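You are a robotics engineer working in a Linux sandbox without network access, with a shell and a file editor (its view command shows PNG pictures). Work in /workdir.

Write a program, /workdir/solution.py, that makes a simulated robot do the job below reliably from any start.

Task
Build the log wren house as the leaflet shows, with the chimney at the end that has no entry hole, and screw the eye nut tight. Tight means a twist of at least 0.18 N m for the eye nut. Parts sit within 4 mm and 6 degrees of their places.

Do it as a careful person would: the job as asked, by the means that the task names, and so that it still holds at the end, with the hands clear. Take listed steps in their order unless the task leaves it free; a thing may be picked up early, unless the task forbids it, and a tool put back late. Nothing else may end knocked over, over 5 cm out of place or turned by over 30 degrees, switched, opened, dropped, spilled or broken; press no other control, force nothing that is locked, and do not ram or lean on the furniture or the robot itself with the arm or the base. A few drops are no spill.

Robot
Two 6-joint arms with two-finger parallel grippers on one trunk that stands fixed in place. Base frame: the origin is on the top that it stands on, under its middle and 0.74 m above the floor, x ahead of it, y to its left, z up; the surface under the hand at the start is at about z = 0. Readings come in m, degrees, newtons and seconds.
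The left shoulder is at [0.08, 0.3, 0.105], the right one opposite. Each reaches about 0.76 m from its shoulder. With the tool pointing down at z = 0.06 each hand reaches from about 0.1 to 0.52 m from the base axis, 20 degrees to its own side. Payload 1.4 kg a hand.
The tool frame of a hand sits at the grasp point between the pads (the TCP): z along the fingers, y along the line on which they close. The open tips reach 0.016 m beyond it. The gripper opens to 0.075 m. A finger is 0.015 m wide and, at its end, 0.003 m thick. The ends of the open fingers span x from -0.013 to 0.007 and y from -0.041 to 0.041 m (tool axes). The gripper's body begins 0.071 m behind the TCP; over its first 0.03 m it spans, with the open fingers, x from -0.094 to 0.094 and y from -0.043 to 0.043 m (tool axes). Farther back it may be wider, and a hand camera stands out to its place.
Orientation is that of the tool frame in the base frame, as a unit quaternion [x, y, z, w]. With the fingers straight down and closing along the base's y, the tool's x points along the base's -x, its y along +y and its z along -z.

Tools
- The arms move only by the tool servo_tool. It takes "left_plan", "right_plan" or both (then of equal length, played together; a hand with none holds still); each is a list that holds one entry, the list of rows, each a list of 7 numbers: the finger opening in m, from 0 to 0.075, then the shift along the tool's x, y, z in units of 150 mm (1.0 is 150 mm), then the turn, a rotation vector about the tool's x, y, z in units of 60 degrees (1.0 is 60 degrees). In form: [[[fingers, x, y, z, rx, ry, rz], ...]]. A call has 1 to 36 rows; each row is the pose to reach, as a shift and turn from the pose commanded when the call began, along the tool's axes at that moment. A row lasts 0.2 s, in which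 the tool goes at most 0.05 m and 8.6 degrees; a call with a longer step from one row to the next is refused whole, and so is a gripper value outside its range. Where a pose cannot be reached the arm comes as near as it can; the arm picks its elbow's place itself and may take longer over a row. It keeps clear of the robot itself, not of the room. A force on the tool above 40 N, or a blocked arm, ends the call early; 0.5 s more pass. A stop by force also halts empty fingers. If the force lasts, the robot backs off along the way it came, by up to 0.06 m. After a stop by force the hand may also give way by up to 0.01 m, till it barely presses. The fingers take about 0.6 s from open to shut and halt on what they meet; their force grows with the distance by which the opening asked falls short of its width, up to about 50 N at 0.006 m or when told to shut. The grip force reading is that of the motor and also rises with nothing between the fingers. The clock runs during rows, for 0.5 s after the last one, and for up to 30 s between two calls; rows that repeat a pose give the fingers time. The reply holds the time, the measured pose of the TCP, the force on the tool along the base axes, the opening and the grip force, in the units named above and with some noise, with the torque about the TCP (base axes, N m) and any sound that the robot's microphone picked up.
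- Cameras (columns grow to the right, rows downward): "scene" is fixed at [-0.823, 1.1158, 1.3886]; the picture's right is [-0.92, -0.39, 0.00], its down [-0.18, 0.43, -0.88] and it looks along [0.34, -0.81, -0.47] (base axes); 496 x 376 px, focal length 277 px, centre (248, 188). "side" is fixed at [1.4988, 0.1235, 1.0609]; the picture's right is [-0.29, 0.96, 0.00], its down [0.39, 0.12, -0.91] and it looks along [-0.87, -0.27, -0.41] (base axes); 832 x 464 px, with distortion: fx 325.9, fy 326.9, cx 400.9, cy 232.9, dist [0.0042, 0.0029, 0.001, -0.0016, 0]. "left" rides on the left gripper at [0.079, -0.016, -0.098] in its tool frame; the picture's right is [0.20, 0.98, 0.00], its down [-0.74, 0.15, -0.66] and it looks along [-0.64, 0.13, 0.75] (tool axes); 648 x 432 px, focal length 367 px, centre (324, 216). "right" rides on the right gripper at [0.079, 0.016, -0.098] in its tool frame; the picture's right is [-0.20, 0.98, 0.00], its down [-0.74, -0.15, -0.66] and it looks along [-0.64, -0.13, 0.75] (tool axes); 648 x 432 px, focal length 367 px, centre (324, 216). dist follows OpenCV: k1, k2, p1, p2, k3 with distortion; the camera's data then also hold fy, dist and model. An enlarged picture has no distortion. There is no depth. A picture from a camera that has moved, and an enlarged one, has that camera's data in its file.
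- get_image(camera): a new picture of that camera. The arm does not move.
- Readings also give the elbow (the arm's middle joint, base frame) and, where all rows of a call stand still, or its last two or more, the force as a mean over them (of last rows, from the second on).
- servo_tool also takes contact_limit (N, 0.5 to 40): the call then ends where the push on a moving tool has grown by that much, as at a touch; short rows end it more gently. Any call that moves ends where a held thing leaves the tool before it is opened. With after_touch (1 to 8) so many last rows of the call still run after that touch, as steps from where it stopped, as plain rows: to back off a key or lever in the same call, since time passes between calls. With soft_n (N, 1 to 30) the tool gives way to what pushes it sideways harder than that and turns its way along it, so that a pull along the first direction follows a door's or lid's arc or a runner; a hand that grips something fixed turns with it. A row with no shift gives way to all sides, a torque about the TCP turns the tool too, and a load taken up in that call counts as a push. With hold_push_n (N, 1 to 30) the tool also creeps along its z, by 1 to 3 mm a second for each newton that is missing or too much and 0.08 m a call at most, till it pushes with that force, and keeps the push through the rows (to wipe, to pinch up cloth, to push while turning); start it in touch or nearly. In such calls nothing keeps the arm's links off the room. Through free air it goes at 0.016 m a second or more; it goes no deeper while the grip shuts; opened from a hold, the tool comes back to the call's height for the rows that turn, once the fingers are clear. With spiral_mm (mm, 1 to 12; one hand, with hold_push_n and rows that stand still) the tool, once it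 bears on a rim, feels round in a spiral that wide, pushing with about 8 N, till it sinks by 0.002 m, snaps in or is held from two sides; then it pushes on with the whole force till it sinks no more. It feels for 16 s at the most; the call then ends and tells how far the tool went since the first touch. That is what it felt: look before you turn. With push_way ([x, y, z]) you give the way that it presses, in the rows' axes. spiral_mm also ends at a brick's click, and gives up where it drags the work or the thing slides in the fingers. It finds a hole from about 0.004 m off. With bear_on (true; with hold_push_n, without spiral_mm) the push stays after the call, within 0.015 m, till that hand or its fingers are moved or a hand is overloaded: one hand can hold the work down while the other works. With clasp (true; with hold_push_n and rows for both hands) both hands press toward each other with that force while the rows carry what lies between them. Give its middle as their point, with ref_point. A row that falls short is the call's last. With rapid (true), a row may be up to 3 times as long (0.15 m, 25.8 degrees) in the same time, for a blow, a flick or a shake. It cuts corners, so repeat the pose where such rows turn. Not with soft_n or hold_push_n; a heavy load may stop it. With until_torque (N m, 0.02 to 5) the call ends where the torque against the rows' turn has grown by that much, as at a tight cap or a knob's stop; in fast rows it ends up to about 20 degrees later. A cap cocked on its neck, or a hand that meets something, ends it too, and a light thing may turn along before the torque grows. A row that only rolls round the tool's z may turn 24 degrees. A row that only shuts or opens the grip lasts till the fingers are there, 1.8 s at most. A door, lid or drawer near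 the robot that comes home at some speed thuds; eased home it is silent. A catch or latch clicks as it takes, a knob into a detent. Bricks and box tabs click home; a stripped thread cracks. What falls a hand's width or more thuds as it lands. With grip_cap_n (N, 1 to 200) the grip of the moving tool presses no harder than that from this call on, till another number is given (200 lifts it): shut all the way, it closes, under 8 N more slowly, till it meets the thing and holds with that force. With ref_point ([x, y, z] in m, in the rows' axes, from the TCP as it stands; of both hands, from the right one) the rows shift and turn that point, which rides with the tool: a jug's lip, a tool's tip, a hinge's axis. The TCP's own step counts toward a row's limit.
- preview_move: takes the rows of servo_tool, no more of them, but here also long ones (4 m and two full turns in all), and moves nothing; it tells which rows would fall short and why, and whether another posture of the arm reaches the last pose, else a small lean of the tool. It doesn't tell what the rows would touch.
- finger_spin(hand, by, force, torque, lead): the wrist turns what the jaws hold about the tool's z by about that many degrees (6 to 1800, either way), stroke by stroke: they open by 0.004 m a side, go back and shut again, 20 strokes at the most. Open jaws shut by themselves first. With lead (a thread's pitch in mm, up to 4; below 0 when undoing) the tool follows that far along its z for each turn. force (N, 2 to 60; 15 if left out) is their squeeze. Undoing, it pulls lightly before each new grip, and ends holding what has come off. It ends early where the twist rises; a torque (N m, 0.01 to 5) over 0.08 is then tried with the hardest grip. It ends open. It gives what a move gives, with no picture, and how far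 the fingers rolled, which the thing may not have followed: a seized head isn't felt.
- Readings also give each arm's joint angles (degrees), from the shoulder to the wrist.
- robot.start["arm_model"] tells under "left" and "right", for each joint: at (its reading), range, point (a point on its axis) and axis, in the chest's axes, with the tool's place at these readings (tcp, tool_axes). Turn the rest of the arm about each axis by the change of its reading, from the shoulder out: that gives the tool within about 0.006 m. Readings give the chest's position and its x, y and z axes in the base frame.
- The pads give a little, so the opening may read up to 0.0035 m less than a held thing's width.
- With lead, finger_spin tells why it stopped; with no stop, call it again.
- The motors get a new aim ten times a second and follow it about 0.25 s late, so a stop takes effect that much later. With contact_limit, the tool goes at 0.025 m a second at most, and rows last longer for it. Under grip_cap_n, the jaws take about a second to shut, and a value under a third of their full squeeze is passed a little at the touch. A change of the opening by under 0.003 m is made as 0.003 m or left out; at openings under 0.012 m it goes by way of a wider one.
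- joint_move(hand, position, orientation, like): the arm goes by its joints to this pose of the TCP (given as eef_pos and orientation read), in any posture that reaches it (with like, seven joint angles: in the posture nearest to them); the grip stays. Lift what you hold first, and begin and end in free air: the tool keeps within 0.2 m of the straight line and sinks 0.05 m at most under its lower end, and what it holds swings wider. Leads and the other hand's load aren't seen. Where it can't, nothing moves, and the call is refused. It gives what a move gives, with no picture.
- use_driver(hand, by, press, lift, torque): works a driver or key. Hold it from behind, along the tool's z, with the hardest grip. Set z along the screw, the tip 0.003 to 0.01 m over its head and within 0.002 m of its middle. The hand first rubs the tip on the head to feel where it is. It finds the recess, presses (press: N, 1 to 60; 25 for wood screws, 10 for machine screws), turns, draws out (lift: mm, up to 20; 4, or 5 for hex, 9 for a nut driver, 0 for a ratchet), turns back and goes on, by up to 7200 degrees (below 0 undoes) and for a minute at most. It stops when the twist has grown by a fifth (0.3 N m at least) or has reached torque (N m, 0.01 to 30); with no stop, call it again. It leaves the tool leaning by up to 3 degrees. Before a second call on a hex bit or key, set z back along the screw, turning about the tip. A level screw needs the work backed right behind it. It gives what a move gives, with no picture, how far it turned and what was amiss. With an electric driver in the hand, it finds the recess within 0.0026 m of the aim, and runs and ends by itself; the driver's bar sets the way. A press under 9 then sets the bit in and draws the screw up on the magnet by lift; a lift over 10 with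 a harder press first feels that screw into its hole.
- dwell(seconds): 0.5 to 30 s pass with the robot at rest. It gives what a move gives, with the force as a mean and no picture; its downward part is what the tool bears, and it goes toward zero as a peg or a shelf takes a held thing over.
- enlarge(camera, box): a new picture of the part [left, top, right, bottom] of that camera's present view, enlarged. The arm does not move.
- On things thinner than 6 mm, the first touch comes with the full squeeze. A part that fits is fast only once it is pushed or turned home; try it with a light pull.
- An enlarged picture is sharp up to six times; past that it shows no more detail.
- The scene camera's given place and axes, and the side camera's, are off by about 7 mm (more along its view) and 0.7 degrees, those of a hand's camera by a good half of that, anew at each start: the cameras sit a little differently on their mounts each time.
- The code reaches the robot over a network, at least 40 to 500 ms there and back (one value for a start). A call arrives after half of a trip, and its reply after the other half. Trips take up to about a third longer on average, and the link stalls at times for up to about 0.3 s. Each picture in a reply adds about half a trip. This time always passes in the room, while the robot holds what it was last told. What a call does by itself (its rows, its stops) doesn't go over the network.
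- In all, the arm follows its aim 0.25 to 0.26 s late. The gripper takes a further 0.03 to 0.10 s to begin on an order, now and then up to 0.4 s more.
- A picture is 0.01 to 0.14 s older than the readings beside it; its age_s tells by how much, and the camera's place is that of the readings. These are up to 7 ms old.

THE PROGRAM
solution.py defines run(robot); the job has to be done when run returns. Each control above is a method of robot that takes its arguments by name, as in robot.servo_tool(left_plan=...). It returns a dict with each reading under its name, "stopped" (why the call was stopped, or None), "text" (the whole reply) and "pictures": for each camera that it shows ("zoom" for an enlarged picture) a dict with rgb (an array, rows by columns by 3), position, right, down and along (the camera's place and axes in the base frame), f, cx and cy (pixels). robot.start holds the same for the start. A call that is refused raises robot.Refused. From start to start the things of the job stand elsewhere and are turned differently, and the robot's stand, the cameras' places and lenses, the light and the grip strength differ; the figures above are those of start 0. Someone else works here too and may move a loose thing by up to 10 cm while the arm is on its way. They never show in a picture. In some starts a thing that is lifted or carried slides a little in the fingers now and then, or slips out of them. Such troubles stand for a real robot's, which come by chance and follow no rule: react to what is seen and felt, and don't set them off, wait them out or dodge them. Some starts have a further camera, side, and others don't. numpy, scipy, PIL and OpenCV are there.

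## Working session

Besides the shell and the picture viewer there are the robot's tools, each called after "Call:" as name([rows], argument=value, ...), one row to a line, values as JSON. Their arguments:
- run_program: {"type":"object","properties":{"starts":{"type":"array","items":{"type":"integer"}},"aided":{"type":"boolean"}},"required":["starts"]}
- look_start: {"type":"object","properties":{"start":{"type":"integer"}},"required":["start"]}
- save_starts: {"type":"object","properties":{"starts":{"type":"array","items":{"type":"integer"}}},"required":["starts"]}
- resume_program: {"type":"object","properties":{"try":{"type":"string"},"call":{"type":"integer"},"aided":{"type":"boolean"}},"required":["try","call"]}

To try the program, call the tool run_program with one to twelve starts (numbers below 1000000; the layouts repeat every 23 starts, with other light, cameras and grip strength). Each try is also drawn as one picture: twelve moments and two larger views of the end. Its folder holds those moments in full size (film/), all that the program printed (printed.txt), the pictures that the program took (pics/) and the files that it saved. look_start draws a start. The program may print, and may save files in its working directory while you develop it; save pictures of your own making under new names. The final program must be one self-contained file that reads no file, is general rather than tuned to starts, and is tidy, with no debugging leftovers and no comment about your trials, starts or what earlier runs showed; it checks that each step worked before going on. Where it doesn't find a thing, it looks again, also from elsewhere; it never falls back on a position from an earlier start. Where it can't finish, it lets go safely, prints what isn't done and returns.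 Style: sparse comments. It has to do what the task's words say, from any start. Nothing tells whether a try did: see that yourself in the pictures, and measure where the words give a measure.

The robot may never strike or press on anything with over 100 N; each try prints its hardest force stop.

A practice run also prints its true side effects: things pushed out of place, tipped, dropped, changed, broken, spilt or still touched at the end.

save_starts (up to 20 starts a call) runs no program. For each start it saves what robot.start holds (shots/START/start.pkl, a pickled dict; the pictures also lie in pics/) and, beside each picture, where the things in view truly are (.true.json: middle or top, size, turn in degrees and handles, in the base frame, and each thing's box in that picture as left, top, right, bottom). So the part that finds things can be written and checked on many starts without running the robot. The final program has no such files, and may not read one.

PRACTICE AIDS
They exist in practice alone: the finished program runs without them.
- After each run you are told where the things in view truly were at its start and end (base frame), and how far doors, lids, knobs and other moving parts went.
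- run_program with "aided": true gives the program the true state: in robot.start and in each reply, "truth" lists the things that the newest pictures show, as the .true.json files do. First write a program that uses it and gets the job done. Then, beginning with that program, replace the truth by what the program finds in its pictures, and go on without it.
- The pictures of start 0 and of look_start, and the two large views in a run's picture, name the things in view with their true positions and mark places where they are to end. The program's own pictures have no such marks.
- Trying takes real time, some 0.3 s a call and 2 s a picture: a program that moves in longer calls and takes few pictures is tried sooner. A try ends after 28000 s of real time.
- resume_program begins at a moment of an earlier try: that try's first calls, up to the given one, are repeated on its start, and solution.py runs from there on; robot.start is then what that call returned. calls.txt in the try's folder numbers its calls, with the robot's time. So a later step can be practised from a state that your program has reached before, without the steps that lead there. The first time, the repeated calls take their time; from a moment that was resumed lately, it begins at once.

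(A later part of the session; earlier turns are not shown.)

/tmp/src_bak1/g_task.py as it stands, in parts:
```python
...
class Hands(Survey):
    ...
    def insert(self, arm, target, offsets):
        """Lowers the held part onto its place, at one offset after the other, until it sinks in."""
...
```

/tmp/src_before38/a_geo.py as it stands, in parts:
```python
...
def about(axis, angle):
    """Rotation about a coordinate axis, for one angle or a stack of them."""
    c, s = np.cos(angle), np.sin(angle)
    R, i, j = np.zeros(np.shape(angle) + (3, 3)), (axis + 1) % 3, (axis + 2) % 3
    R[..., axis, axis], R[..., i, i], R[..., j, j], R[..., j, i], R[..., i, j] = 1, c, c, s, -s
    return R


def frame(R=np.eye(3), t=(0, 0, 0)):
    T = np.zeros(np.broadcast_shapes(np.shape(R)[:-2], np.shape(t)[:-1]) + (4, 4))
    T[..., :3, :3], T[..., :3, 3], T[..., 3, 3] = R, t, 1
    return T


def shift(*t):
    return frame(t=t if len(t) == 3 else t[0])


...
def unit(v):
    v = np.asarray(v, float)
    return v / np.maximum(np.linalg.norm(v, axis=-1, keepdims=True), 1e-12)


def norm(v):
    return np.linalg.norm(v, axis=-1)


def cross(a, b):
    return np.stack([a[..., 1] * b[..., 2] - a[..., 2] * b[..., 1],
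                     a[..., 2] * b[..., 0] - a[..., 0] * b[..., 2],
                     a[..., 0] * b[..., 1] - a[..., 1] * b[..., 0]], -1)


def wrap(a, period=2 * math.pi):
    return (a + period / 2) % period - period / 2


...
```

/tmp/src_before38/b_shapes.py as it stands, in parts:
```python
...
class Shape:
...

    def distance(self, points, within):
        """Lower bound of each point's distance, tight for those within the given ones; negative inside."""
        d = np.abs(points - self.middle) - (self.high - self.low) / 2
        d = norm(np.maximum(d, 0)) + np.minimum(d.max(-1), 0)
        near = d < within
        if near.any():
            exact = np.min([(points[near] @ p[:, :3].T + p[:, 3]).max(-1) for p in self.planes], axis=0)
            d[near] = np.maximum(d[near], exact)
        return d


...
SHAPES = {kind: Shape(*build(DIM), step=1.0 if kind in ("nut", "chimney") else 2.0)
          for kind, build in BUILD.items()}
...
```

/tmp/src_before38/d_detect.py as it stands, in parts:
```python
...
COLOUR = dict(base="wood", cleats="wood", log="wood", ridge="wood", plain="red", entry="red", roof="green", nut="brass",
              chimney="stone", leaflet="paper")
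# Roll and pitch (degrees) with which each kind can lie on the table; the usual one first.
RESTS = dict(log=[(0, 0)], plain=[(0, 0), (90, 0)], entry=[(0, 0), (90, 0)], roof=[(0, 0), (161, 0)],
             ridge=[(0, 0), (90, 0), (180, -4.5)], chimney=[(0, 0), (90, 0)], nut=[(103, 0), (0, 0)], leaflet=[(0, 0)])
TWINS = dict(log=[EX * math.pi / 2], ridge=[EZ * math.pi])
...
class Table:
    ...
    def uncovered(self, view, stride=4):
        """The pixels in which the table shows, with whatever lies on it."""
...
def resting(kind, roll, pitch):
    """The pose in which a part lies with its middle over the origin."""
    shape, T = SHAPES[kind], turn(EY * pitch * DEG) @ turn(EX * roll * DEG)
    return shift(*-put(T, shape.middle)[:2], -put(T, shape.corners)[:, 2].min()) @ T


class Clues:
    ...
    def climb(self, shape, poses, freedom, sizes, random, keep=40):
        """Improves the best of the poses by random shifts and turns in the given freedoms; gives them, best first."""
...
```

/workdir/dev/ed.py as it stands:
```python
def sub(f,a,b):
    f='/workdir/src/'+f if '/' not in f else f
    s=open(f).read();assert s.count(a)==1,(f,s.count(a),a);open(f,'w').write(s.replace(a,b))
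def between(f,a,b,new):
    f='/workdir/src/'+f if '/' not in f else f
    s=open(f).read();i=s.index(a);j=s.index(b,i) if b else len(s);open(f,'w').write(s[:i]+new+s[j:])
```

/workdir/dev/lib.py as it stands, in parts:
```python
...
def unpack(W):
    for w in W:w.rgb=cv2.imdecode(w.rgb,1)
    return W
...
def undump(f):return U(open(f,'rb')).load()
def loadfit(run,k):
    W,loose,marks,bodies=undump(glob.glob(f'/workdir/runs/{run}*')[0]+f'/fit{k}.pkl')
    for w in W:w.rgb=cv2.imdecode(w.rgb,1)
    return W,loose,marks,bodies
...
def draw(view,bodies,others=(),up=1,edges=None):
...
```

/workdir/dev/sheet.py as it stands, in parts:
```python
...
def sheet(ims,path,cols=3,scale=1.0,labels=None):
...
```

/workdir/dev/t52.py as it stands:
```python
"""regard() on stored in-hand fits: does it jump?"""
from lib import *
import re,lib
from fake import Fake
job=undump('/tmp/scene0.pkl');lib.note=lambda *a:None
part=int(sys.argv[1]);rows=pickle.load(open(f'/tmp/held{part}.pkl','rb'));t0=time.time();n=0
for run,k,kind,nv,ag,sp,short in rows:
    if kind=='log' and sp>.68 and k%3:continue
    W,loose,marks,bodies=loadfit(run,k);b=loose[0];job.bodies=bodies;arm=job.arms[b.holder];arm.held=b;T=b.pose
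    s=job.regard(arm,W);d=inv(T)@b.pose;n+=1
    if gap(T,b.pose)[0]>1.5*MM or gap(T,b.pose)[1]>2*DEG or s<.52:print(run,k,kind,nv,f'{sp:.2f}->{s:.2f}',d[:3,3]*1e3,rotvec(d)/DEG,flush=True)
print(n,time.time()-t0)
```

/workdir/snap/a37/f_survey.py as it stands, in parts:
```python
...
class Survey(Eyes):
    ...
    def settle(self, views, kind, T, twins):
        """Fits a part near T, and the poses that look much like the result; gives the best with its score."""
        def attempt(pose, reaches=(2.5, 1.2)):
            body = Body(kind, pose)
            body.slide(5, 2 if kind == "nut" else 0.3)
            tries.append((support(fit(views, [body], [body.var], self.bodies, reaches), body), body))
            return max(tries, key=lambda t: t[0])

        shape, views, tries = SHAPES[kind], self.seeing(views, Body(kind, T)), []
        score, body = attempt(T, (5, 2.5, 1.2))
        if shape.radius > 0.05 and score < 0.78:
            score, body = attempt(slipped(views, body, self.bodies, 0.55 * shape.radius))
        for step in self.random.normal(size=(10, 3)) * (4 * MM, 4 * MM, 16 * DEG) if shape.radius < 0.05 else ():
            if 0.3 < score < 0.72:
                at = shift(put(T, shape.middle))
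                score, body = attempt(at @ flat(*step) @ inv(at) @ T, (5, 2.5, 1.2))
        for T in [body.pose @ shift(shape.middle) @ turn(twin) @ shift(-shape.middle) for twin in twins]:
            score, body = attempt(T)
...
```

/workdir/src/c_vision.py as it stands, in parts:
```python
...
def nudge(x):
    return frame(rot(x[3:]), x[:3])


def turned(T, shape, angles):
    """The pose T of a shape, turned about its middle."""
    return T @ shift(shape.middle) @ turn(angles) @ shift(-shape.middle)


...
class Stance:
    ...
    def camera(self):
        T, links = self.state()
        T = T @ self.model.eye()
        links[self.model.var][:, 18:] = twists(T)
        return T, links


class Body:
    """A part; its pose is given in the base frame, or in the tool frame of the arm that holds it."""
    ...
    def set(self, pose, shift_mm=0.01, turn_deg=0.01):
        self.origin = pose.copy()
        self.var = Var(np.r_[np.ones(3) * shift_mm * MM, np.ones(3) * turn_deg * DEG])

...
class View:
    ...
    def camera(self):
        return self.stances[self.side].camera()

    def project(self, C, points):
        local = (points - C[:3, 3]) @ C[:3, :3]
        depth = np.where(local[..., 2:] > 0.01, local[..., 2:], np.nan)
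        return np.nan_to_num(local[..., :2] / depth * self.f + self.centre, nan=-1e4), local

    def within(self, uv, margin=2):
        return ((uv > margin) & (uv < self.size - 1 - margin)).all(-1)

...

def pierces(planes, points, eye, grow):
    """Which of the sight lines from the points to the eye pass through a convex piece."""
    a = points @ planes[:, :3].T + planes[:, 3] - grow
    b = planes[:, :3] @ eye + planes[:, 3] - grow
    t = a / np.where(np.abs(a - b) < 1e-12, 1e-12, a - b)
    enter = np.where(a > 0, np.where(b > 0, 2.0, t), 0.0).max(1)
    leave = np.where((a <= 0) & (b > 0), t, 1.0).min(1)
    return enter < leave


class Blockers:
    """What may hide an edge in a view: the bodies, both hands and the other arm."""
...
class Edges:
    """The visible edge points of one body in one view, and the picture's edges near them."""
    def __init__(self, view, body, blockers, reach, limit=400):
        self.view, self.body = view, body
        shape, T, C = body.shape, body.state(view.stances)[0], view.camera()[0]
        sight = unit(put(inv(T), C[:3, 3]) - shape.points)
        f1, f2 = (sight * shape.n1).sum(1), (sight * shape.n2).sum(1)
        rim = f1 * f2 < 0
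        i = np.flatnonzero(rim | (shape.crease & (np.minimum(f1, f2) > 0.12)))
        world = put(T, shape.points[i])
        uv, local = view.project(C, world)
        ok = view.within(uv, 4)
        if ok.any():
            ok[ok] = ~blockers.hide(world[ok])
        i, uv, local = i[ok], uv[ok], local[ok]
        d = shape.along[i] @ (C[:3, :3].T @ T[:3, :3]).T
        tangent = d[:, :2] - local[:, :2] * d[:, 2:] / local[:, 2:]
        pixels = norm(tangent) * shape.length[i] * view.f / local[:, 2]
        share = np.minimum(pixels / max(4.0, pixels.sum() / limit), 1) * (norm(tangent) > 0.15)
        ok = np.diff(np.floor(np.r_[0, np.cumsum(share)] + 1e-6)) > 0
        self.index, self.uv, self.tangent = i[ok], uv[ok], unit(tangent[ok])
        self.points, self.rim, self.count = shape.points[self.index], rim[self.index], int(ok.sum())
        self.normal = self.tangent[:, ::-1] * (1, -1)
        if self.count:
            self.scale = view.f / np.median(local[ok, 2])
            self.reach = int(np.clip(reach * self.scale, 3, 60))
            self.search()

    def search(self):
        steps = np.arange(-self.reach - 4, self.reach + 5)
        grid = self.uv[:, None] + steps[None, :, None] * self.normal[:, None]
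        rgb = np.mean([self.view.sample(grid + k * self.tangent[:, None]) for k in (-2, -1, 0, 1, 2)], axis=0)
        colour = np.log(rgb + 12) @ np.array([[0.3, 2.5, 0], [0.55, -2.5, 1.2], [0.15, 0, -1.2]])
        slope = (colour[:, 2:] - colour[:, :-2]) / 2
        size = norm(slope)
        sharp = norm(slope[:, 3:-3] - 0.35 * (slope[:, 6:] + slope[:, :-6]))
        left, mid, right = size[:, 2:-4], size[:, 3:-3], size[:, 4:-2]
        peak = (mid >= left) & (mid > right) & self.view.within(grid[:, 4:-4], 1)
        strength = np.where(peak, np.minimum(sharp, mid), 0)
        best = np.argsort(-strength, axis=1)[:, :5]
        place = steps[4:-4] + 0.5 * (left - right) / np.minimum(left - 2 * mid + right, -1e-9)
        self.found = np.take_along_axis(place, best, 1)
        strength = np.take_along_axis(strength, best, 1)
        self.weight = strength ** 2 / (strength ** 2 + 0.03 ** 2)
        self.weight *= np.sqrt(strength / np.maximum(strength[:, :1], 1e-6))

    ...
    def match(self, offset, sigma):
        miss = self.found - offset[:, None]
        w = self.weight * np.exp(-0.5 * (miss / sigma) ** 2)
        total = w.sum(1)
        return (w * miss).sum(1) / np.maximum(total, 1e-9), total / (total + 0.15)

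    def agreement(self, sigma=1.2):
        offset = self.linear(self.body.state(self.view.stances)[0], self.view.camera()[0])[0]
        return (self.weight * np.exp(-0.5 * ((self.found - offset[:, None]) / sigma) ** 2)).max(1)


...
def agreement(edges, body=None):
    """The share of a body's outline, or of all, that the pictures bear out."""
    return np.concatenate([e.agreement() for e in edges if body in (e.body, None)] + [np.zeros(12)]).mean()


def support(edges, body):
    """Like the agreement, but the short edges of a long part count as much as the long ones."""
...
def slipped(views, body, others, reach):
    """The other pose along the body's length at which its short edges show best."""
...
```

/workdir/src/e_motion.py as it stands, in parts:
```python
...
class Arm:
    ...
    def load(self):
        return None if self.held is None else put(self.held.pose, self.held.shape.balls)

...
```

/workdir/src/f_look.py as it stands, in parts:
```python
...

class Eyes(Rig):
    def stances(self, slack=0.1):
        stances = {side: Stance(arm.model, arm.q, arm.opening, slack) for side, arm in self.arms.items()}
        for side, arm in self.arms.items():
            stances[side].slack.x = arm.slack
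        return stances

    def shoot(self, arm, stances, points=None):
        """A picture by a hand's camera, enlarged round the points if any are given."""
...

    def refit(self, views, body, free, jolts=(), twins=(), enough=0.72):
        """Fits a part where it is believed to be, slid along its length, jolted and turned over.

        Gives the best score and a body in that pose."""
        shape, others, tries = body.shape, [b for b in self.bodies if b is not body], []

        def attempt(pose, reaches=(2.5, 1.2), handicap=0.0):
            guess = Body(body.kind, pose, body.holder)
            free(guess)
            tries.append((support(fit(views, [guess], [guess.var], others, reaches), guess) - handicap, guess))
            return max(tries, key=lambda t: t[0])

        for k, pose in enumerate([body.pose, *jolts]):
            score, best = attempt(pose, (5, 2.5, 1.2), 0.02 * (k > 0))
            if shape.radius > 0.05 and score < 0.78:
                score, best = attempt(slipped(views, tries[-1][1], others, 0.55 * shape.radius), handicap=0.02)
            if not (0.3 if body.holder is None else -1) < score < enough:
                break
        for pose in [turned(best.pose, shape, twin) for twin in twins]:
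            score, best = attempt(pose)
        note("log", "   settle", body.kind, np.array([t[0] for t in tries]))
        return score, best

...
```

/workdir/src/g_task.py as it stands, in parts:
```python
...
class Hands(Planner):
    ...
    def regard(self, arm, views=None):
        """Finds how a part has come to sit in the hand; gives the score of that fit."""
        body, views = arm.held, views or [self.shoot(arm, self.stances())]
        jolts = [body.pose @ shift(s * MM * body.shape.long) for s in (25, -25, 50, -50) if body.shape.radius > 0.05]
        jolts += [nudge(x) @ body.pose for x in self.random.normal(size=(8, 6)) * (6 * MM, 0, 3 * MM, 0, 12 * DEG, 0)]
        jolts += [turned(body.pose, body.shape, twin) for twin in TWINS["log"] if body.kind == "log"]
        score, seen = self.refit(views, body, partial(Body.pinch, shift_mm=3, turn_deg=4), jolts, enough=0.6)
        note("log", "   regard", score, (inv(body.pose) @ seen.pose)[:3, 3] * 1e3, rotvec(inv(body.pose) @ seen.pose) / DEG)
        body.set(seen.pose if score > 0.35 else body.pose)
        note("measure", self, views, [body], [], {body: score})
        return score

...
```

View /workdir/v/a.png

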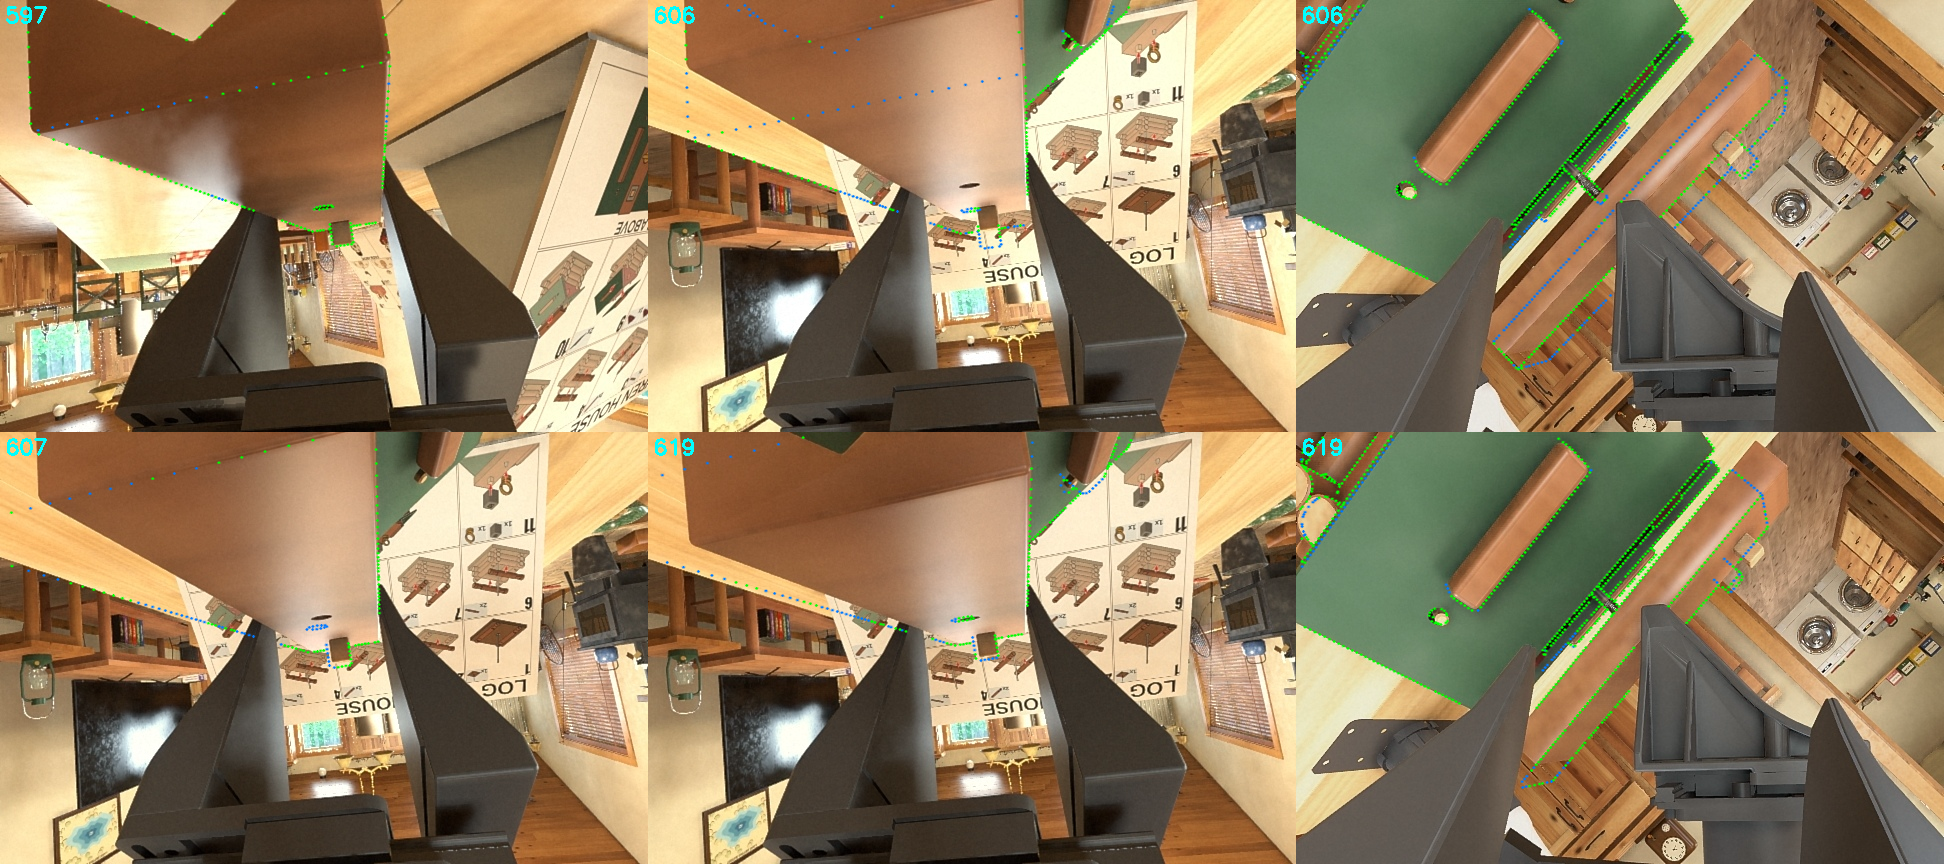

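```bash
cd /workdir; cat > /tmp/e2.py <<'EOF'
import sys;sys.path.insert(0,'/workdir/dev')
from ed import *
between('f_look.py','        for k, pose in enumerate([body.pose, *jolts]):','        for pose in [turned(best','''        score, best = attempt(body.pose)
        for pose in [body.pose, *jolts]:
            if score < enough:
                score, best = attempt(pose, (6, 3, 1.2), 0.02)
            if shape.radius > 0.05 and score < 0.78:
                score, best = attempt(slipped(views, tries[-1][1], others, 0.55 * shape.radius), handicap=0.02)
            if score > enough or body.holder is None and score < 0.3:
                break
''')
between('g_task.py','        jolts = [body.pose @ shift(s * MM','        jolts += [turned(','''        slides = self.random.normal(size=(14, 6)) * (1, 0, 1, 0, 1 / body.shape.radius, 0) * np.linspace(4, 9, 14)[:, None]
        jolts = [shift(0, 0, z * MM) @ body.pose for z in (6, 12)]
        jolts += [body.pose @ shift(s * MM * body.shape.long) for s in (25, -25, 50, -50) if body.shape.radius > 0.05]
        jolts += [nudge(slide * MM) @ body.pose for slide in slides]
''')
EOF
python /tmp/e2.py; cat > dev/t53.py <<'EOF'
"""regard() after a simulated slide of the belief"""
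from lib import *
import re,lib,collections
job=undump('/tmp/scene0.pkl');lib.note=lambda *a:None
part=int(sys.argv[1]);rows=pickle.load(open(f'/tmp/held{part}.pkl','rb'));t0=time.time();rng=np.random.default_rng(part);st=collections.defaultdict(list)
for run,k,kind,nv,ag,sp,short in rows:
    if kind=='log' and k%4 or sp<.56:continue
    W,loose,marks,bodies=loadfit(run,k);b=loose[0];job.bodies=bodies;arm=job.arms[b.holder];arm.held=b;T=b.pose
    for r in range(2):
        a=rng.uniform(-1,1)*1.2;x=-np.r_[math.sin(a),0,math.cos(a)]*rng.uniform(3,10)*MM
        b.set(nudge(np.r_[x,0,rng.normal()*3*DEG,0])@T)
        s=job.regard(arm,W);e=norm(put(b.pose,b.shape.corners)-put(T,b.shape.corners)).max()/MM
        st[kind,nv].append(e<2.5)
        if e>=2.5:print(run,k,kind,nv,f'{sp:.2f}->{s:.2f} err {e:.1f}',x*1e3,flush=True)
print({k:(sum(v),len(v)) for k,v in sorted(st.items())},time.time()-t0)
EOF
cd dev; (python t53.py 0 > /tmp/o0.txt 2>&1 &) ; python t53.py 1 > /tmp/o1.txt 2>&1; sleep 15; cat /tmp/o0.txt /tmp/o1.txt
```

```text
033_start24 112 log 1 0.85->0.70 err 9.2 [-2.45 -0.   -2.12]
033_start24 164 log 1 0.79->0.70 err 3.8 [ 2.76 -0.   -5.28]
033_start24 348 log 1 0.82->0.68 err 4.7 [-3.01 -0.   -3.5 ]
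033_start28 232 log 1 0.77->0.65 err 6.4 [-0.98 -0.   -5.  ]
033_start28 312 log 1 0.77->0.64 err 6.0 [-3.74 -0.   -4.57]
033_start28 340 log 1 0.76->0.70 err 2.6 [-4.62 -0.   -8.33]
033_start28 371 plain 1 0.85->0.71 err 9.2 [ 8.31 -0.   -3.57]
033_start28 371 plain 1 0.85->0.70 err 6.3 [-3.6  -0.   -1.84]
033_start28 397 entry 1 0.87->0.66 err 4.3 [-2.82 -0.   -1.68]
033_start28 451 roof 1 0.58->0.70 err 2.8 [ 3.93 -0.   -3.12]
033_start28 451 roof 1 0.58->0.60 err 4.8 [-1.12 -0.   -8.6 ]
033_start28 478 ridge 1 0.77->0.69 err 3.4 [ 4.39 -0.   -3.85]
033_start31 232 log 1 0.75->0.64 err 9.6 [-3.81 -0.   -8.93]
033_start31 232 log 1 0.75->0.65 err 9.7 [-5.06 -0.   -7.47]
033_start31 394 plain 1 0.80->0.64 err 5.0 [-6.41 -0.   -2.82]
033_start31 472 roof 2 0.75->0.48 err 5.9 [-7.71 -0.   -3.82]
033_start31 500 ridge 2 0.75->0.31 err 16.0 [ 1.48 -0.   -5.07]
037_start48 120 log 1 0.85->0.65 err 8.9 [ 3.97 -0.   -7.37]
037_start48 120 log 1 0.85->0.71 err 8.5 [ 4.75 -0.   -3.22]
037_start48 172 log 1 0.77->0.64 err 3.2 [ 0.34 -0.   -5.99]
037_start48 172 log 1 0.77->0.64 err 3.1 [-0.79 -0.   -3.78]
037_start48 224 log 1 0.75->0.67 err 5.0 [-3.75 -0.   -7.93]
037_start48 224 log 1 0.75->0.66 err 9.1 [-0.65 -0.   -3.22]
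037_start48 248 log 1 0.80->0.69 err 14.1 [-6.82 -0.   -7.29]
037_start48 280 log 1 0.79->0.62 err 14.4 [-2.56 -0.   -4.25]
037_start48 486 entry 1 0.81->0.66 err 5.7 [ 5.13 -0.   -7.09]
037_start48 486 entry 1 0.81->0.71 err 6.2 [ 0.27 -0.   -4.79]
037_start48 627 chimney 1 0.80->0.60 err 4.8 [-2.59 -0.   -3.29]
037_start48 949 nut 1 0.57->0.60 err 2.6 [ 2.34 -0.   -2.56]
037_start48 949 nut 1 0.57->0.60 err 3.1 [-4.03 -0.   -4.15]
037_start48 1075 ridge 1 0.71->0.76 err 4.9 [-5.51 -0.   -2.36]
037_start48 1116 ridge 1 0.79->0.69 err 2.9 [-6.46 -0.   -3.24]
037_start48 1116 ridge 1 0.79->0.64 err 7.3 [-5.42 -0.   -5.28]
037_start48 1146 chimney 1 0.79->0.60 err 3.5 [-0.71 -0.   -3.94]
037_start48 1146 chimney 1 0.79->0.66 err 6.0 [ 1.32 -0.   -8.23]
037_start51 92 log 1 0.81->0.65 err 8.7 [ 3.72 -0.   -3.29]
037_start51 216 log 1 0.79->0.61 err 15.0 [ 4.03 -0.   -6.57]
037_start51 216 log 1 0.79->0.63 err 15.1 [-2.81 -0.   -8.83]
037_start51 455 plain 1 0.85->0.68 err 8.1 [-4.6  -0.   -7.23]
037_start51 476 entry 1 0.87->0.77 err 5.2 [ 0.8  -0.   -8.25]
037_start51 476 entry 1 0.87->0.78 err 5.2 [-2.51 -0.   -4.58]
037_start51 733 chimney 1 0.78->0.65 err 5.3 [ 6.33 -0.   -6.34]
037_start63 112 log 1 0.77->0.61 err 8.4 [-4.86 -0.   -7.6 ]
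037_start63 136 log 1 0.75->0.62 err 9.3 [-0.1  -0.   -4.07]
037_start63 446 plain 1 0.83->0.72 err 4.1 [ 4.57 -0.   -5.21]
037_start63 446 plain 1 0.83->0.80 err 2.9 [-4.75 -0.   -4.09]
037_start63 523 roof 1 0.58->0.67 err 2.9 [-2.67 -0.   -2.8 ]
037_start63 551 ridge 1 0.81->0.64 err 6.1 [-3.52 -0.   -5.21]
037_start63 620 nut 1 0.57->0.56 err 4.2 [-2.78 -0.   -4.87]
{('chimney', 1): (np.int64(16), 20), ('chimney', 2): (np.int64(12), 12), ('entry', 1): (np.int64(5), 10), ('entry', 2): (np.int64(10), 10), ('log', 1): (np.int64(29), 50), ('log', 2): (np.int64(26), 26), ('nut', 1): (np.int64(23), 26), ('nut', 2): (np.int64(12), 12), ('plain', 1): (np.int64(4), 10), ('plain', 2): (np.int64(10), 10), ('ridge', 1): (np.int64(21), 26), ('ridge', 2): (np.int64(11), 12), ('roof', 1): (np.int64(19), 22), ('roof', 2): (np.int64(21), 22)} 56.4939329624176
033_start26 68 log 1 0.81->0.61 err 13.6 [-0.27 -0.   -9.65]
033_start26 396 plain 1 0.87->0.83 err 2.7 [ 4.83 -0.   -7.45]
033_start26 396 plain 1 0.87->0.81 err 5.9 [-0.22 -0.   -8.27]
033_start26 419 entry 1 0.84->0.65 err 14.5 [ 7.58 -0.   -4.82]
033_start26 419 entry 1 0.84->0.64 err 5.1 [-4.95 -0.   -3.9 ]
033_start26 464 roof 1 0.67->0.70 err 4.7 [ 4.74 -0.   -4.26]
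033_start26 515 ridge 1 0.77->0.60 err 11.0 [ 3.21 -0.   -5.01]
033_start29 112 log 1 0.74->0.60 err 13.7 [-2.7  -0.   -8.24]
033_start29 112 log 1 0.74->0.61 err 16.5 [-0.46 -0.   -4.35]
033_start29 136 log 1 0.69->0.60 err 2.9 [ 2.77 -0.   -3.92]
033_start29 396 log 1 0.78->0.67 err 6.7 [-5.23 -0.   -6.75]
033_start29 396 log 1 0.78->0.61 err 14.9 [-2.17 -0.   -9.17]
033_start29 443 plain 1 0.84->0.67 err 9.1 [-3.2  -0.   -3.93]
033_start29 443 plain 1 0.84->0.68 err 9.4 [-0.25 -0.   -4.04]
033_start29 505 roof 2 0.74->0.50 err 5.7 [-0.03 -0.   -3.12]
033_start29 578 chimney 1 0.70->0.63 err 2.8 [ 1.98 -0.   -2.92]
033_start32 288 log 2 0.56->0.70 err 4.4 [ 4.19 -0.   -3.87]
033_start32 288 log 2 0.56->0.71 err 4.4 [ 3.81 -0.   -2.43]
033_start32 403 plain 1 0.88->0.72 err 6.5 [ 8.07 -0.   -5.45]
033_start32 428 entry 1 0.86->0.68 err 4.7 [ 3.02 -0.   -2.3 ]
033_start32 428 entry 1 0.86->0.67 err 5.2 [ 6.16 -0.   -4.14]
033_start32 604 chimney 1 0.79->0.66 err 4.9 [ 2.15 -0.   -7.04]
037_start49 208 log 1 0.74->0.64 err 8.7 [ 1.97 -0.   -7.03]
037_start49 252 log 1 0.78->0.68 err 7.7 [-6.73 -0.   -3.36]
037_start49 402 entry 1 0.77->0.79 err 3.2 [-2.33 -0.   -6.53]
037_start49 402 entry 1 0.77->0.79 err 3.2 [ 2.48 -0.   -2.79]
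037_start54 108 log 1 0.76->0.65 err 12.7 [ 1.4  -0.   -6.24]
037_start54 366 plain 1 0.84->0.82 err 2.5 [ 2.97 -0.   -1.82]
037_start54 625 plain 1 0.78->0.68 err 4.2 [ 1.28 -0.   -4.48]
037_start54 625 plain 1 0.78->0.61 err 10.3 [-5.83 -0.   -7.69]
037_start54 629 plain 1 0.86->0.64 err 4.7 [ 3.93 -0.   -3.75]
037_start54 642 entry 1 0.66->0.64 err 10.8 [-7.47 -0.   -5.08]
037_start54 642 entry 1 0.66->0.68 err 9.7 [-6.16 -0.   -3.58]
037_start54 646 entry 1 0.65->0.69 err 6.9 [ 3.33 -0.   -1.65]
037_start54 646 entry 1 0.65->0.79 err 8.6 [-4.55 -0.   -3.96]
037_start65 88 log 1 0.78->0.62 err 15.5 [-0.44 -0.   -6.1 ]
037_start65 402 entry 1 0.83->0.65 err 7.1 [-1.98 -0.   -3.4 ]
037_start65 402 entry 1 0.83->0.79 err 4.0 [ 2.27 -0.   -6.42]
{('chimney', 1): (np.int64(10), 12), ('chimney', 2): (np.int64(6), 6), ('entry', 1): (np.int64(4), 16), ('entry', 2): (np.int64(12), 12), ('log', 1): (np.int64(20), 30), ('log', 2): (np.int64(48), 50), ('nut', 1): (np.int64(14), 14), ('nut', 2): (np.int64(8), 8), ('plain', 1): (np.int64(7), 16), ('plain', 2): (np.int64(12), 12), ('ridge', 1): (np.int64(17), 18), ('ridge', 2): (np.int64(8), 8), ('roof', 1): (np.int64(21), 22), ('roof', 2): (np.int64(21), 22)} 62.93962860107422
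```

```bash
cd /workdir; cat > /tmp/e3.py <<'EOF'
import sys;sys.path.insert(0,'/workdir/dev')
from ed import *
sub('g_task.py',', jolts, enough=0.6)',', jolts)')
sub('f_look.py',', twins=(), enough=0.72):',', twins=()):')
sub('f_look.py','if score < enough:','if score < GOOD:')
sub('f_look.py','if score > enough or','if score > GOOD or')
sub('f_look.py','class Eyes(Rig):','GOOD = 0.72\n\n\nclass Eyes(Rig):')
EOF
python /tmp/e3.py; cd dev; sed -i 's/st\[kind,nv\].append(e<2.5)/st[kind,nv].append(int(e<3))/; s/if e>=2.5:/if e>=3 and nv>1:/' t53.py;  (python t53.py 0 > /tmp/o0.txt 2>&1; python t52.py 0 >> /tmp/o0.txt 2>&1 ) & python t53.py 1 > /tmp/o1.txt 2>&1; python t52.py 1 >> /tmp/o1.txt 2>&1; wait; cat /tmp/o0.txt /tmp/o1.txt
```

```text
033_start31 472 roof 2 0.75->0.48 err 5.9 [-7.71 -0.   -3.82]
033_start31 500 ridge 2 0.75->0.31 err 16.0 [ 1.48 -0.   -5.07]
{('chimney', 1): (16, 20), ('chimney', 2): (12, 12), ('entry', 1): (8, 10), ('entry', 2): (10, 10), ('log', 1): (49, 50), ('log', 2): (26, 26), ('nut', 1): (24, 26), ('nut', 2): (12, 12), ('plain', 1): (9, 10), ('plain', 2): (10, 10), ('ridge', 1): (24, 26), ('ridge', 2): (11, 12), ('roof', 1): (22, 22), ('roof', 2): (21, 22)} 194.28557205200195
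033_start31 539 chimney 1 0.65->0.72 [ 2.91  0.37 -0.76] [-0.14 -3.52 -0.18]
033_start31 566 nut 1 0.52->0.53 [ 0.39 -3.19  2.06] [0.79 0.2  0.05]
037_start48 536 roof 1 0.63->0.69 [-1.73 -0.02 -0.12] [-0.03 -0.37 -0.02]
037_start48 703 nut 1 0.38->0.39 [ 0.02 -0.08  0.25] [-0.92  0.04 -0.02]
037_start48 709 nut 1 0.39->0.50 [-0.05 -0.3   1.03] [ 1.26  0.09 -0.03]
037_start48 949 nut 1 0.57->0.62 [ 0.38 -2.23  1.54] [-0.93  0.35 -0.  ]
037_start48 1057 chimney 1 0.67->0.77 [-2.4   0.2  -0.57] [-0.03  4.26  0.11]
037_start48 1071 ridge 1 0.63->0.73 [ 2.39  0.16 -1.01] [-0.08 -0.32 -0.1 ]
037_start48 1075 ridge 1 0.71->0.75 [ 4.91 -0.14 -0.19] [ 0.21  0.18 -0.16]
037_start48 1089 roof 1 0.52->0.67 [-2.96 -0.04 -0.05] [ 0.05 -0.03  0.04]
037_start48 1095 roof 2 0.64->0.67 [-1.9  -0.01  0.01] [-0.04 -0.11  0.03]
037_start51 606 ridge 2 0.34->0.65 [-0.16 -0.06 -9.89] [-2.06  0.46 -0.44]
037_start51 737 chimney 2 0.63->0.73 [ 0.17 -0.5  -0.04] [-0.54  0.24 -3.12]
037_start63 523 roof 1 0.58->0.70 [-1.83 -0.01 -0.02] [ 0.03 -0.25  0.  ]
037_start63 624 nut 1 0.44->0.52 [ 0.12 -1.4   1.98] [-0.35 -0.23  0.01]
157 96.74639940261841
033_start29 505 roof 2 0.74->0.50 err 5.7 [-0.03 -0.   -3.12]
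033_start32 288 log 2 0.56->0.70 err 4.4 [ 4.19 -0.   -3.87]
033_start32 288 log 2 0.56->0.71 err 4.4 [ 3.81 -0.   -2.43]
{('chimney', 1): (12, 12), ('chimney', 2): (6, 6), ('entry', 1): (7, 16), ('entry', 2): (12, 12), ('log', 1): (30, 30), ('log', 2): (48, 50), ('nut', 1): (14, 14), ('nut', 2): (8, 8), ('plain', 1): (12, 16), ('plain', 2): (12, 12), ('ridge', 1): (18, 18), ('ridge', 2): (8, 8), ('roof', 1): (20, 22), ('roof', 2): (21, 22)} 259.21519589424133
033_start26 489 roof 1 0.63->0.69 [ 1.91  0.01 -0.18] [ 0.01  0.44 -0.01]
033_start29 218 nut 1 0.50->0.56 [-0.37 -2.23  2.2 ] [-1.35 -0.16  0.04]
033_start29 496 roof 1 0.59->0.65 [ 2.72  0.04 -0.2 ] [-0.08  0.37  0.04]
033_start32 279 log 1 0.64->0.73 [ 0.53 -0.54 -1.75] [-0.11 -2.11  0.59]
033_start32 288 log 2 0.56->0.70 [-0.06 -0.   -1.84] [ 0.14 -1.76 -0.04]
033_start32 333 log 1 0.62->0.72 [ 0.76 -0.52 -1.77] [-0.08 -2.51  0.62]
033_start32 342 log 2 0.56->0.73 [ 0.45 -0.47 -2.02] [-0.46 -2.34  0.48]
033_start32 481 roof 1 0.64->0.71 [-1.95  0.03 -0.11] [-0.13 -0.38  0.01]
033_start32 632 nut 1 0.49->0.50 [-0.22 -2.75  3.8 ] [-1.29  0.12 -0.04]
033_start32 651 nut 1 0.68->0.70 [-0.13 -1.77  0.85] [-0.95 -0.23 -0.02]
037_start54 417 roof 1 0.44->0.81 [56.05  0.01 -0.11] [-0.21  0.11 -0.04]
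037_start54 423 roof 2 0.49->0.66 [53.64 -0.2  -0.14] [-0.03  0.14 -0.21]
037_start54 642 entry 1 0.66->0.74 [-0.3  -0.05 -1.79] [-0.51 -4.74 -0.32]
037_start54 646 entry 1 0.65->0.78 [-0.14  0.05 -1.77] [-0.43 -4.71 -0.37]
037_start65 482 ridge 1 0.50->0.67 [-0.26 -0.15 -3.07] [-0.1   1.87 -0.07]
037_start65 490 ridge 2 0.48->0.73 [-0.46 -0.06 -3.41] [-0.08  2.21 -0.03]
144 99.82358503341675
```

```bash
cd /workdir; cat > /tmp/e4.py <<'EOF'
import sys;sys.path.insert(0,'/workdir/dev')
from ed import *
between('f_look.py','        def attempt(pose','        for pose in [turned(best','''        def attempt(pose, reaches=(2.5, 1.2)):
            guess = Body(body.kind, pose, body.holder)
            free(guess)
            tries.append((support(fit(views, [guess], [guess.var], others, reaches), guess), guess))
            return max(tries, key=lambda t: t[0] + 0.04 * (t is tries[0] and believed))

        believed, (score, best) = body in self.bodies, attempt(body.pose)
        for pose in [body.pose, *jolts]:
            if score < GOOD:
                score, best = attempt(pose, (6, 3, 1.2))
            if shape.radius > 0.05 and score < 0.78:
                score, best = attempt(slipped(views, tries[-1][1], others, 0.55 * shape.radius))
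            if score > GOOD or score < 0.3 and not believed:
                break
''')
sub('f_look.py','''        believed, (score, best) = body in self.bodies, attempt(body.pose)
''','''        score, best = attempt(body.pose)
''')
sub('f_look.py','''        shape, others, tries = body.shape, [b for b in self.bodies if b is not body], []
''','''        shape, believed, others, tries = body.shape, body in self.bodies, [b for b in self.bodies if b is not body], []
''')
EOF
python /tmp/e4.py; cat > dev/t54.py <<'EOF'
"""support of placed parts, and of parts in the review before a pick"""
from lib import *
import re,collections
st=collections.defaultdict(list)
for d in sorted(glob.glob('/workdir/runs/03[367]*'))[int(sys.argv[1])::2]:
    run=d.split('/')[-1]
    for l in open(d+'/log.txt'):
        m=re.match(r'\[(\d+) .*\] PLACED (\w+) ',l)
        if not m or (run.endswith('54') and int(m[1])>720):continue
        W,loose,marks,bodies=loadfit(run,m[1]);b=loose[0];o=[x for x in bodies if x is not b]
        E=[e for e in (Edges(w,b,Blockers(w,[b,*o]),1.2*MM) for w in W) if e.count>3]
        s=support(E,b);st[b.kind].append(s)
        if s<.58:print(run,m[1],b.kind,f'{s:.2f} {agreement(E,b):.2f}')
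for k,v in st.items():print(k,len(v),np.percentile(v,[0,10,50]))
EOF
cd dev; (python t54.py 0 > /tmp/o0.txt 2>&1 ) & python t54.py 1 > /tmp/o1.txt 2>&1; wait; cat /tmp/o0.txt /tmp/o1.txt
```

```text
log 73 [0.66 0.69 0.74]
plain 5 [0.81 0.82 0.85]
entry 5 [0.77 0.78 0.79]
roof 11 [0.6  0.65 0.67]
ridge 6 [0.77 0.77 0.8 ]
chimney 6 [0.63 0.66 0.7 ]
nut 4 [0.74 0.74 0.75]
log 72 [0.6  0.68 0.73]
plain 6 [0.74 0.77 0.82]
entry 6 [0.73 0.73 0.77]
roof 10 [0.6  0.64 0.69]
ridge 5 [0.74 0.75 0.77]
chimney 4 [0.61 0.61 0.63]
nut 4 [0.6  0.63 0.72]
```

```bash
cd /workdir; cat > /tmp/e5.py <<'EOF'
import sys;sys.path.insert(0,'/workdir/dev')
from ed import *
sub('c_vision.py','''        colour = np.log(rgb + 12) @ np.array([[0.3, 2.5, 0], [0.55, -2.5, 1.2], [0.15, 0, -1.2]])
''','''        colour = tones(rgb)
''')
sub('c_vision.py','''def pierces(''','''def tones(rgb):
    """Colours in which a step of brightness and one of hue count about alike."""
    return np.log(rgb + 12) @ np.array([[0.3, 2.5, 0], [0.55, -2.5, 1.2], [0.15, 0, -1.2]], np.float32)


def pierces(''')
sub('c_vision.py','''        f1, f2 = (sight * shape.n1).sum(1), (sight * shape.n2).sum(1)
        rim = f1 * f2 < 0
        i = np.flatnonzero(rim | (shape.crease & (np.minimum(f1, f2) > 0.12)))
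''','''        i = np.flatnonzero(shape.outlined(sight))
''')
sub('c_vision.py','self.points, self.rim, self.count = shape.points[self.index], rim[self.index], int(ok.sum())','self.points, self.count = shape.points[self.index], int(ok.sum())')
sub('b_shapes.py','''    def distance(self, points''','''    def outlined(self, sight, i=slice(None)):
        """Which edge points show as lines from these directions."""
        f1, f2 = (sight * self.n1[i]).sum(-1), (sight * self.n2[i]).sum(-1)
        return (f1 * f2 < 0) | (self.crease[i] & (np.minimum(f1, f2) > 0.12))

    def distance(self, points''')
sub('d_detect.py','RESTS = dict(log=[(0, 0)],','RESTS = dict(log=[(0, 0), (90, 0)],')
open('/workdir/src/d_detect.py','a').write('''

def relief(bodies, points):
    """Height of the bodies' top surface over points of the table."""
    height = np.zeros(len(points))
    for body in bodies:
        T, shape = inv(body.pose), body.shape
        near = np.flatnonzero(norm((points - put(body.pose, shape.middle))[:, :2]) < shape.radius)
        for planes in shape.planes:
            up = planes[:, :3] @ T[:3, 2] + 1e-9
            z = -(put(T, points[near]) @ planes[:, :3].T + planes[:, 3]) / up
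            top, bottom = z[:, up > 0].min(1), z[:, up < 0].max(1)
            height[near] = np.maximum(height[near], top * (top > bottom))
    return height


class Heap(Clues):
    """Clues to a part that has come down on others: beside its colour, the lines that no known body accounts for."""
    WAYS, CELL, CELLS = 8, 2.5 * MM, 280

    def __init__(self, views, table, bodies, kind):
        super().__init__(views, table, bodies, COLOUR[kind])
        self.kind, self.bodies, self.lines = kind, bodies, [self.strange_lines(v, table, bodies) for v in views]

    def strange_lines(self, view, table, bodies):
        """For each direction, how near each pixel is to such a line, less what is usual round it."""
        colour = tones(cv2.GaussianBlur(view.rgb.astype(np.float32), (0, 0), 0.8))
        gx, gy = (cv2.Sobel(colour, cv2.CV_32F, *order, scale=125) for order in ((1, 0), (0, 1)))
        found = cv2.Canny(gx.astype(np.int16), gy.astype(np.int16), 20, 40, L2gradient=True)
        across = 0.5 * np.arctan2(2 * (gx * gy).sum(2), (gx * gx - gy * gy).sum(2))
        found *= table.uncovered(view)
        blockers, maps = Blockers(view, bodies), []
        for e in (Edges(view, body, blockers, 0, limit=2000) for body in bodies):
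            cv2.polylines(found, (e.uv[:, None] + e.tangent[:, None] * ((-3,), (3,))).round().astype(np.int32), False, 0, 4)
        for way in np.arange(self.WAYS) * math.pi / self.WAYS:
            free = (found == 0) | (np.abs(wrap(across - math.pi / 2 - way, math.pi)) > 16 * DEG)
            near = np.exp(-0.5 * (cv2.distanceTransform(free.astype(np.uint8), cv2.DIST_L2, 3) / 3.5) ** 2)
            maps.append(near - cv2.blur(near, (41, 41)))
        return np.array(maps)

    def weigh(self, shape, poses):
        total = 0.4 * super().weigh(SHAPES["board"] if self.kind == "roof" else shape, poses)
        some = np.arange(len(shape.points))[::len(shape.points) // 250 + 1]
        for view, lines in zip(self.views, self.lines):
            C = view.camera()[0]
            T = (inv(C) @ poses).astype(np.float32)
            eye = -(T[:, None, :3, 3] @ T[:, :3, :3])
            n, i = np.nonzero(shape.outlined(unit(eye - shape.middle), some))
            points, along = ((T[n, :3, :3] @ v[some[i], :, None])[..., 0] for v in (shape.points, shape.along))
            uv, local = view.project(np.eye(4), points + T[n, :3, 3])
            dx, dy = (along[:, :2] * local[:, 2:] - local[:, :2] * along[:, 2:]).T
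            way = np.round(np.arctan2(dy, dx) / math.pi * self.WAYS).astype(int) % self.WAYS
            u, v = np.clip(uv.round().astype(int), 0, view.size - 1).T
            total += np.bincount(n, lines[way, v, u] * view.within(uv), len(poses)) / np.bincount(n, None, len(poses))
        return total

    def dropped(self, spot, random, count):
        """Poses round a spot in which the part rests on what is there."""
        shape, rests = SHAPES[self.kind], RESTS[self.kind]
        corner = spot * (1, 1, 0) - (EX + EY) * self.CELL * self.CELLS / 2
        grid = corner + np.insert(np.indices((self.CELLS,) * 2).reshape(2, -1).T, 2, 0, axis=1) * self.CELL
        low = [b for b in self.bodies if b.pose[2, 3] < 0.03]
        reliefs = np.array([relief(bodies, grid) for bodies in (self.bodies, low)]).reshape(2, self.CELLS, -1)
        which, at = (random.random((count, 1)) < 0.15) * 1, spot[:2] + random.normal(size=(count, 2)) * 0.07
        points = random.choice(shape.balls, 60) - shape.middle

        def height(R):
            p = points @ np.swapaxes(R, 1, 2)
            cells = np.clip(((p[..., :2] + at[:, None] - corner[:2]) / self.CELL + 0.5).astype(int), 0, self.CELLS - 1)
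            return (reliefs[which, cells[..., 0], cells[..., 1]] - p[..., 2]).max(1)

        lying = np.array([resting(self.kind, s * roll, pitch)[:3, :3] for roll, pitch in rests[:1] + rests for s in (1, -1)])
        R = about(2, random.uniform(0, 2 * math.pi, count)) @ random.choice(lying, count)
        z = height(R)
        for k, step in enumerate(np.repeat((32, 20, 12, 7, 4, 2), 2) * DEG):
            axis = np.cross(EZ, R @ shape.long) if k % 2 == 0 else R @ shape.long * (1, 1, 0)
            for tilt in (Rotation.from_rotvec(unit(axis) * s * step).as_matrix() for s in (1, -1)):
                lower = height(tilt @ R)
                R, z = np.where((lower < z)[:, None, None], tilt @ R, R), np.minimum(lower, z)
        return frame(R, np.c_[at, z] - R @ shape.middle)

    def guesses(self, spot, random):
        """A few likely poses of the part, unlike each other."""
        shape, found = SHAPES[self.kind], []
        poses = self.climb(shape, self.dropped(spot, random, 8000), 1, (5, 4, 3, 3, 2, 2, 1.2), random, 100)
        for T in poses:
            if all(norm(put(T, shape.corners) - put(other, shape.corners)).max() > 12 * MM for other in found):
                found.append(T)
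        return found[:4]
''')
EOF
python /tmp/e5.py; cat > dev/t55.py <<'EOF'
"""heap search on the views of a stored search"""
from lib import *
import lib
lib.note=lambda *a:None
run,k=sys.argv[1:3]
job,W,truth=undump(glob.glob(f'/workdir/runs/{run}*')[0]+f'/search{k}.pkl');W=unpack(W);print(job.missing,job.lead,len(job.built))
ims=[]
for kind in set(job.missing):
    t0=time.time();H=Heap(W,job.table,job.bodies,kind);t1=time.time();G=H.guesses(job.lead,job.random);print(kind,t1-t0,time.time()-t1)
    res=[]
    for T in G:
        s,b=job.refit(W,Body(kind,T),partial(Body.loosen,shift_mm=4,turn_deg=4),twins=TWINS.get(kind,[]));res.append((s,b))
        print(H.weigh(b.shape,np.array([T,b.pose])),f'{s:.2f}',T[:3,3]*1e3,b.pose[:3,3]*1e3,b.pose[:3,0],time.time()-t1)
    b=max(res,key=lambda t:t[0])[1]
    ims+=[draw(w,[b],job.bodies) for w in W]+[np.dstack([np.clip(l.max(0)*255,0,255).astype(np.uint8)]*3) for l in H.lines]
sheet(ims,'/workdir/v/a.png',4,.75)
EOF
ls runs/037_start54 | grep search | sed 's/search//; s/.pkl//' | sort -n | head -30 | tr '\n' ' '; cd dev; python t55.py 037_start54 $(ls ../runs/037_start54 | grep search | sed 's/search//; s/.pkl//' | sort -n | sed -n 3p)
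```

```text
663 666 670 673 676 679 683 686 689 692 695 699 702 705 708 711 714 718 721 724 727 739 742 745 748 751 754 757 760 763 ['log'] [ 0.33 -0.03  0.  ] 10
log 1.107879638671875 1.9554979801177979
[1.25 1.29] 0.71 [331.63 -24.14  85.74] [332.   -23.86  84.68] [ 1.   -0.01 -0.  ] 2.3621861934661865
[1.2  1.29] 0.74 [331.64 -24.19  85.63] [332.   -23.37  84.95] [-1.    0.01 -0.  ] 2.6484622955322266
[1.19 1.22] 0.76 [332.16 -24.92  85.25] [332.04 -23.72  84.74] [ 1.   -0.01  0.  ] 2.938412666320801
[0.89 1.23] 0.75 [331.1  -23.06  86.85] [331.95 -23.54  84.91] [-1.    0.01 -0.  ] 3.3554062843322754
```

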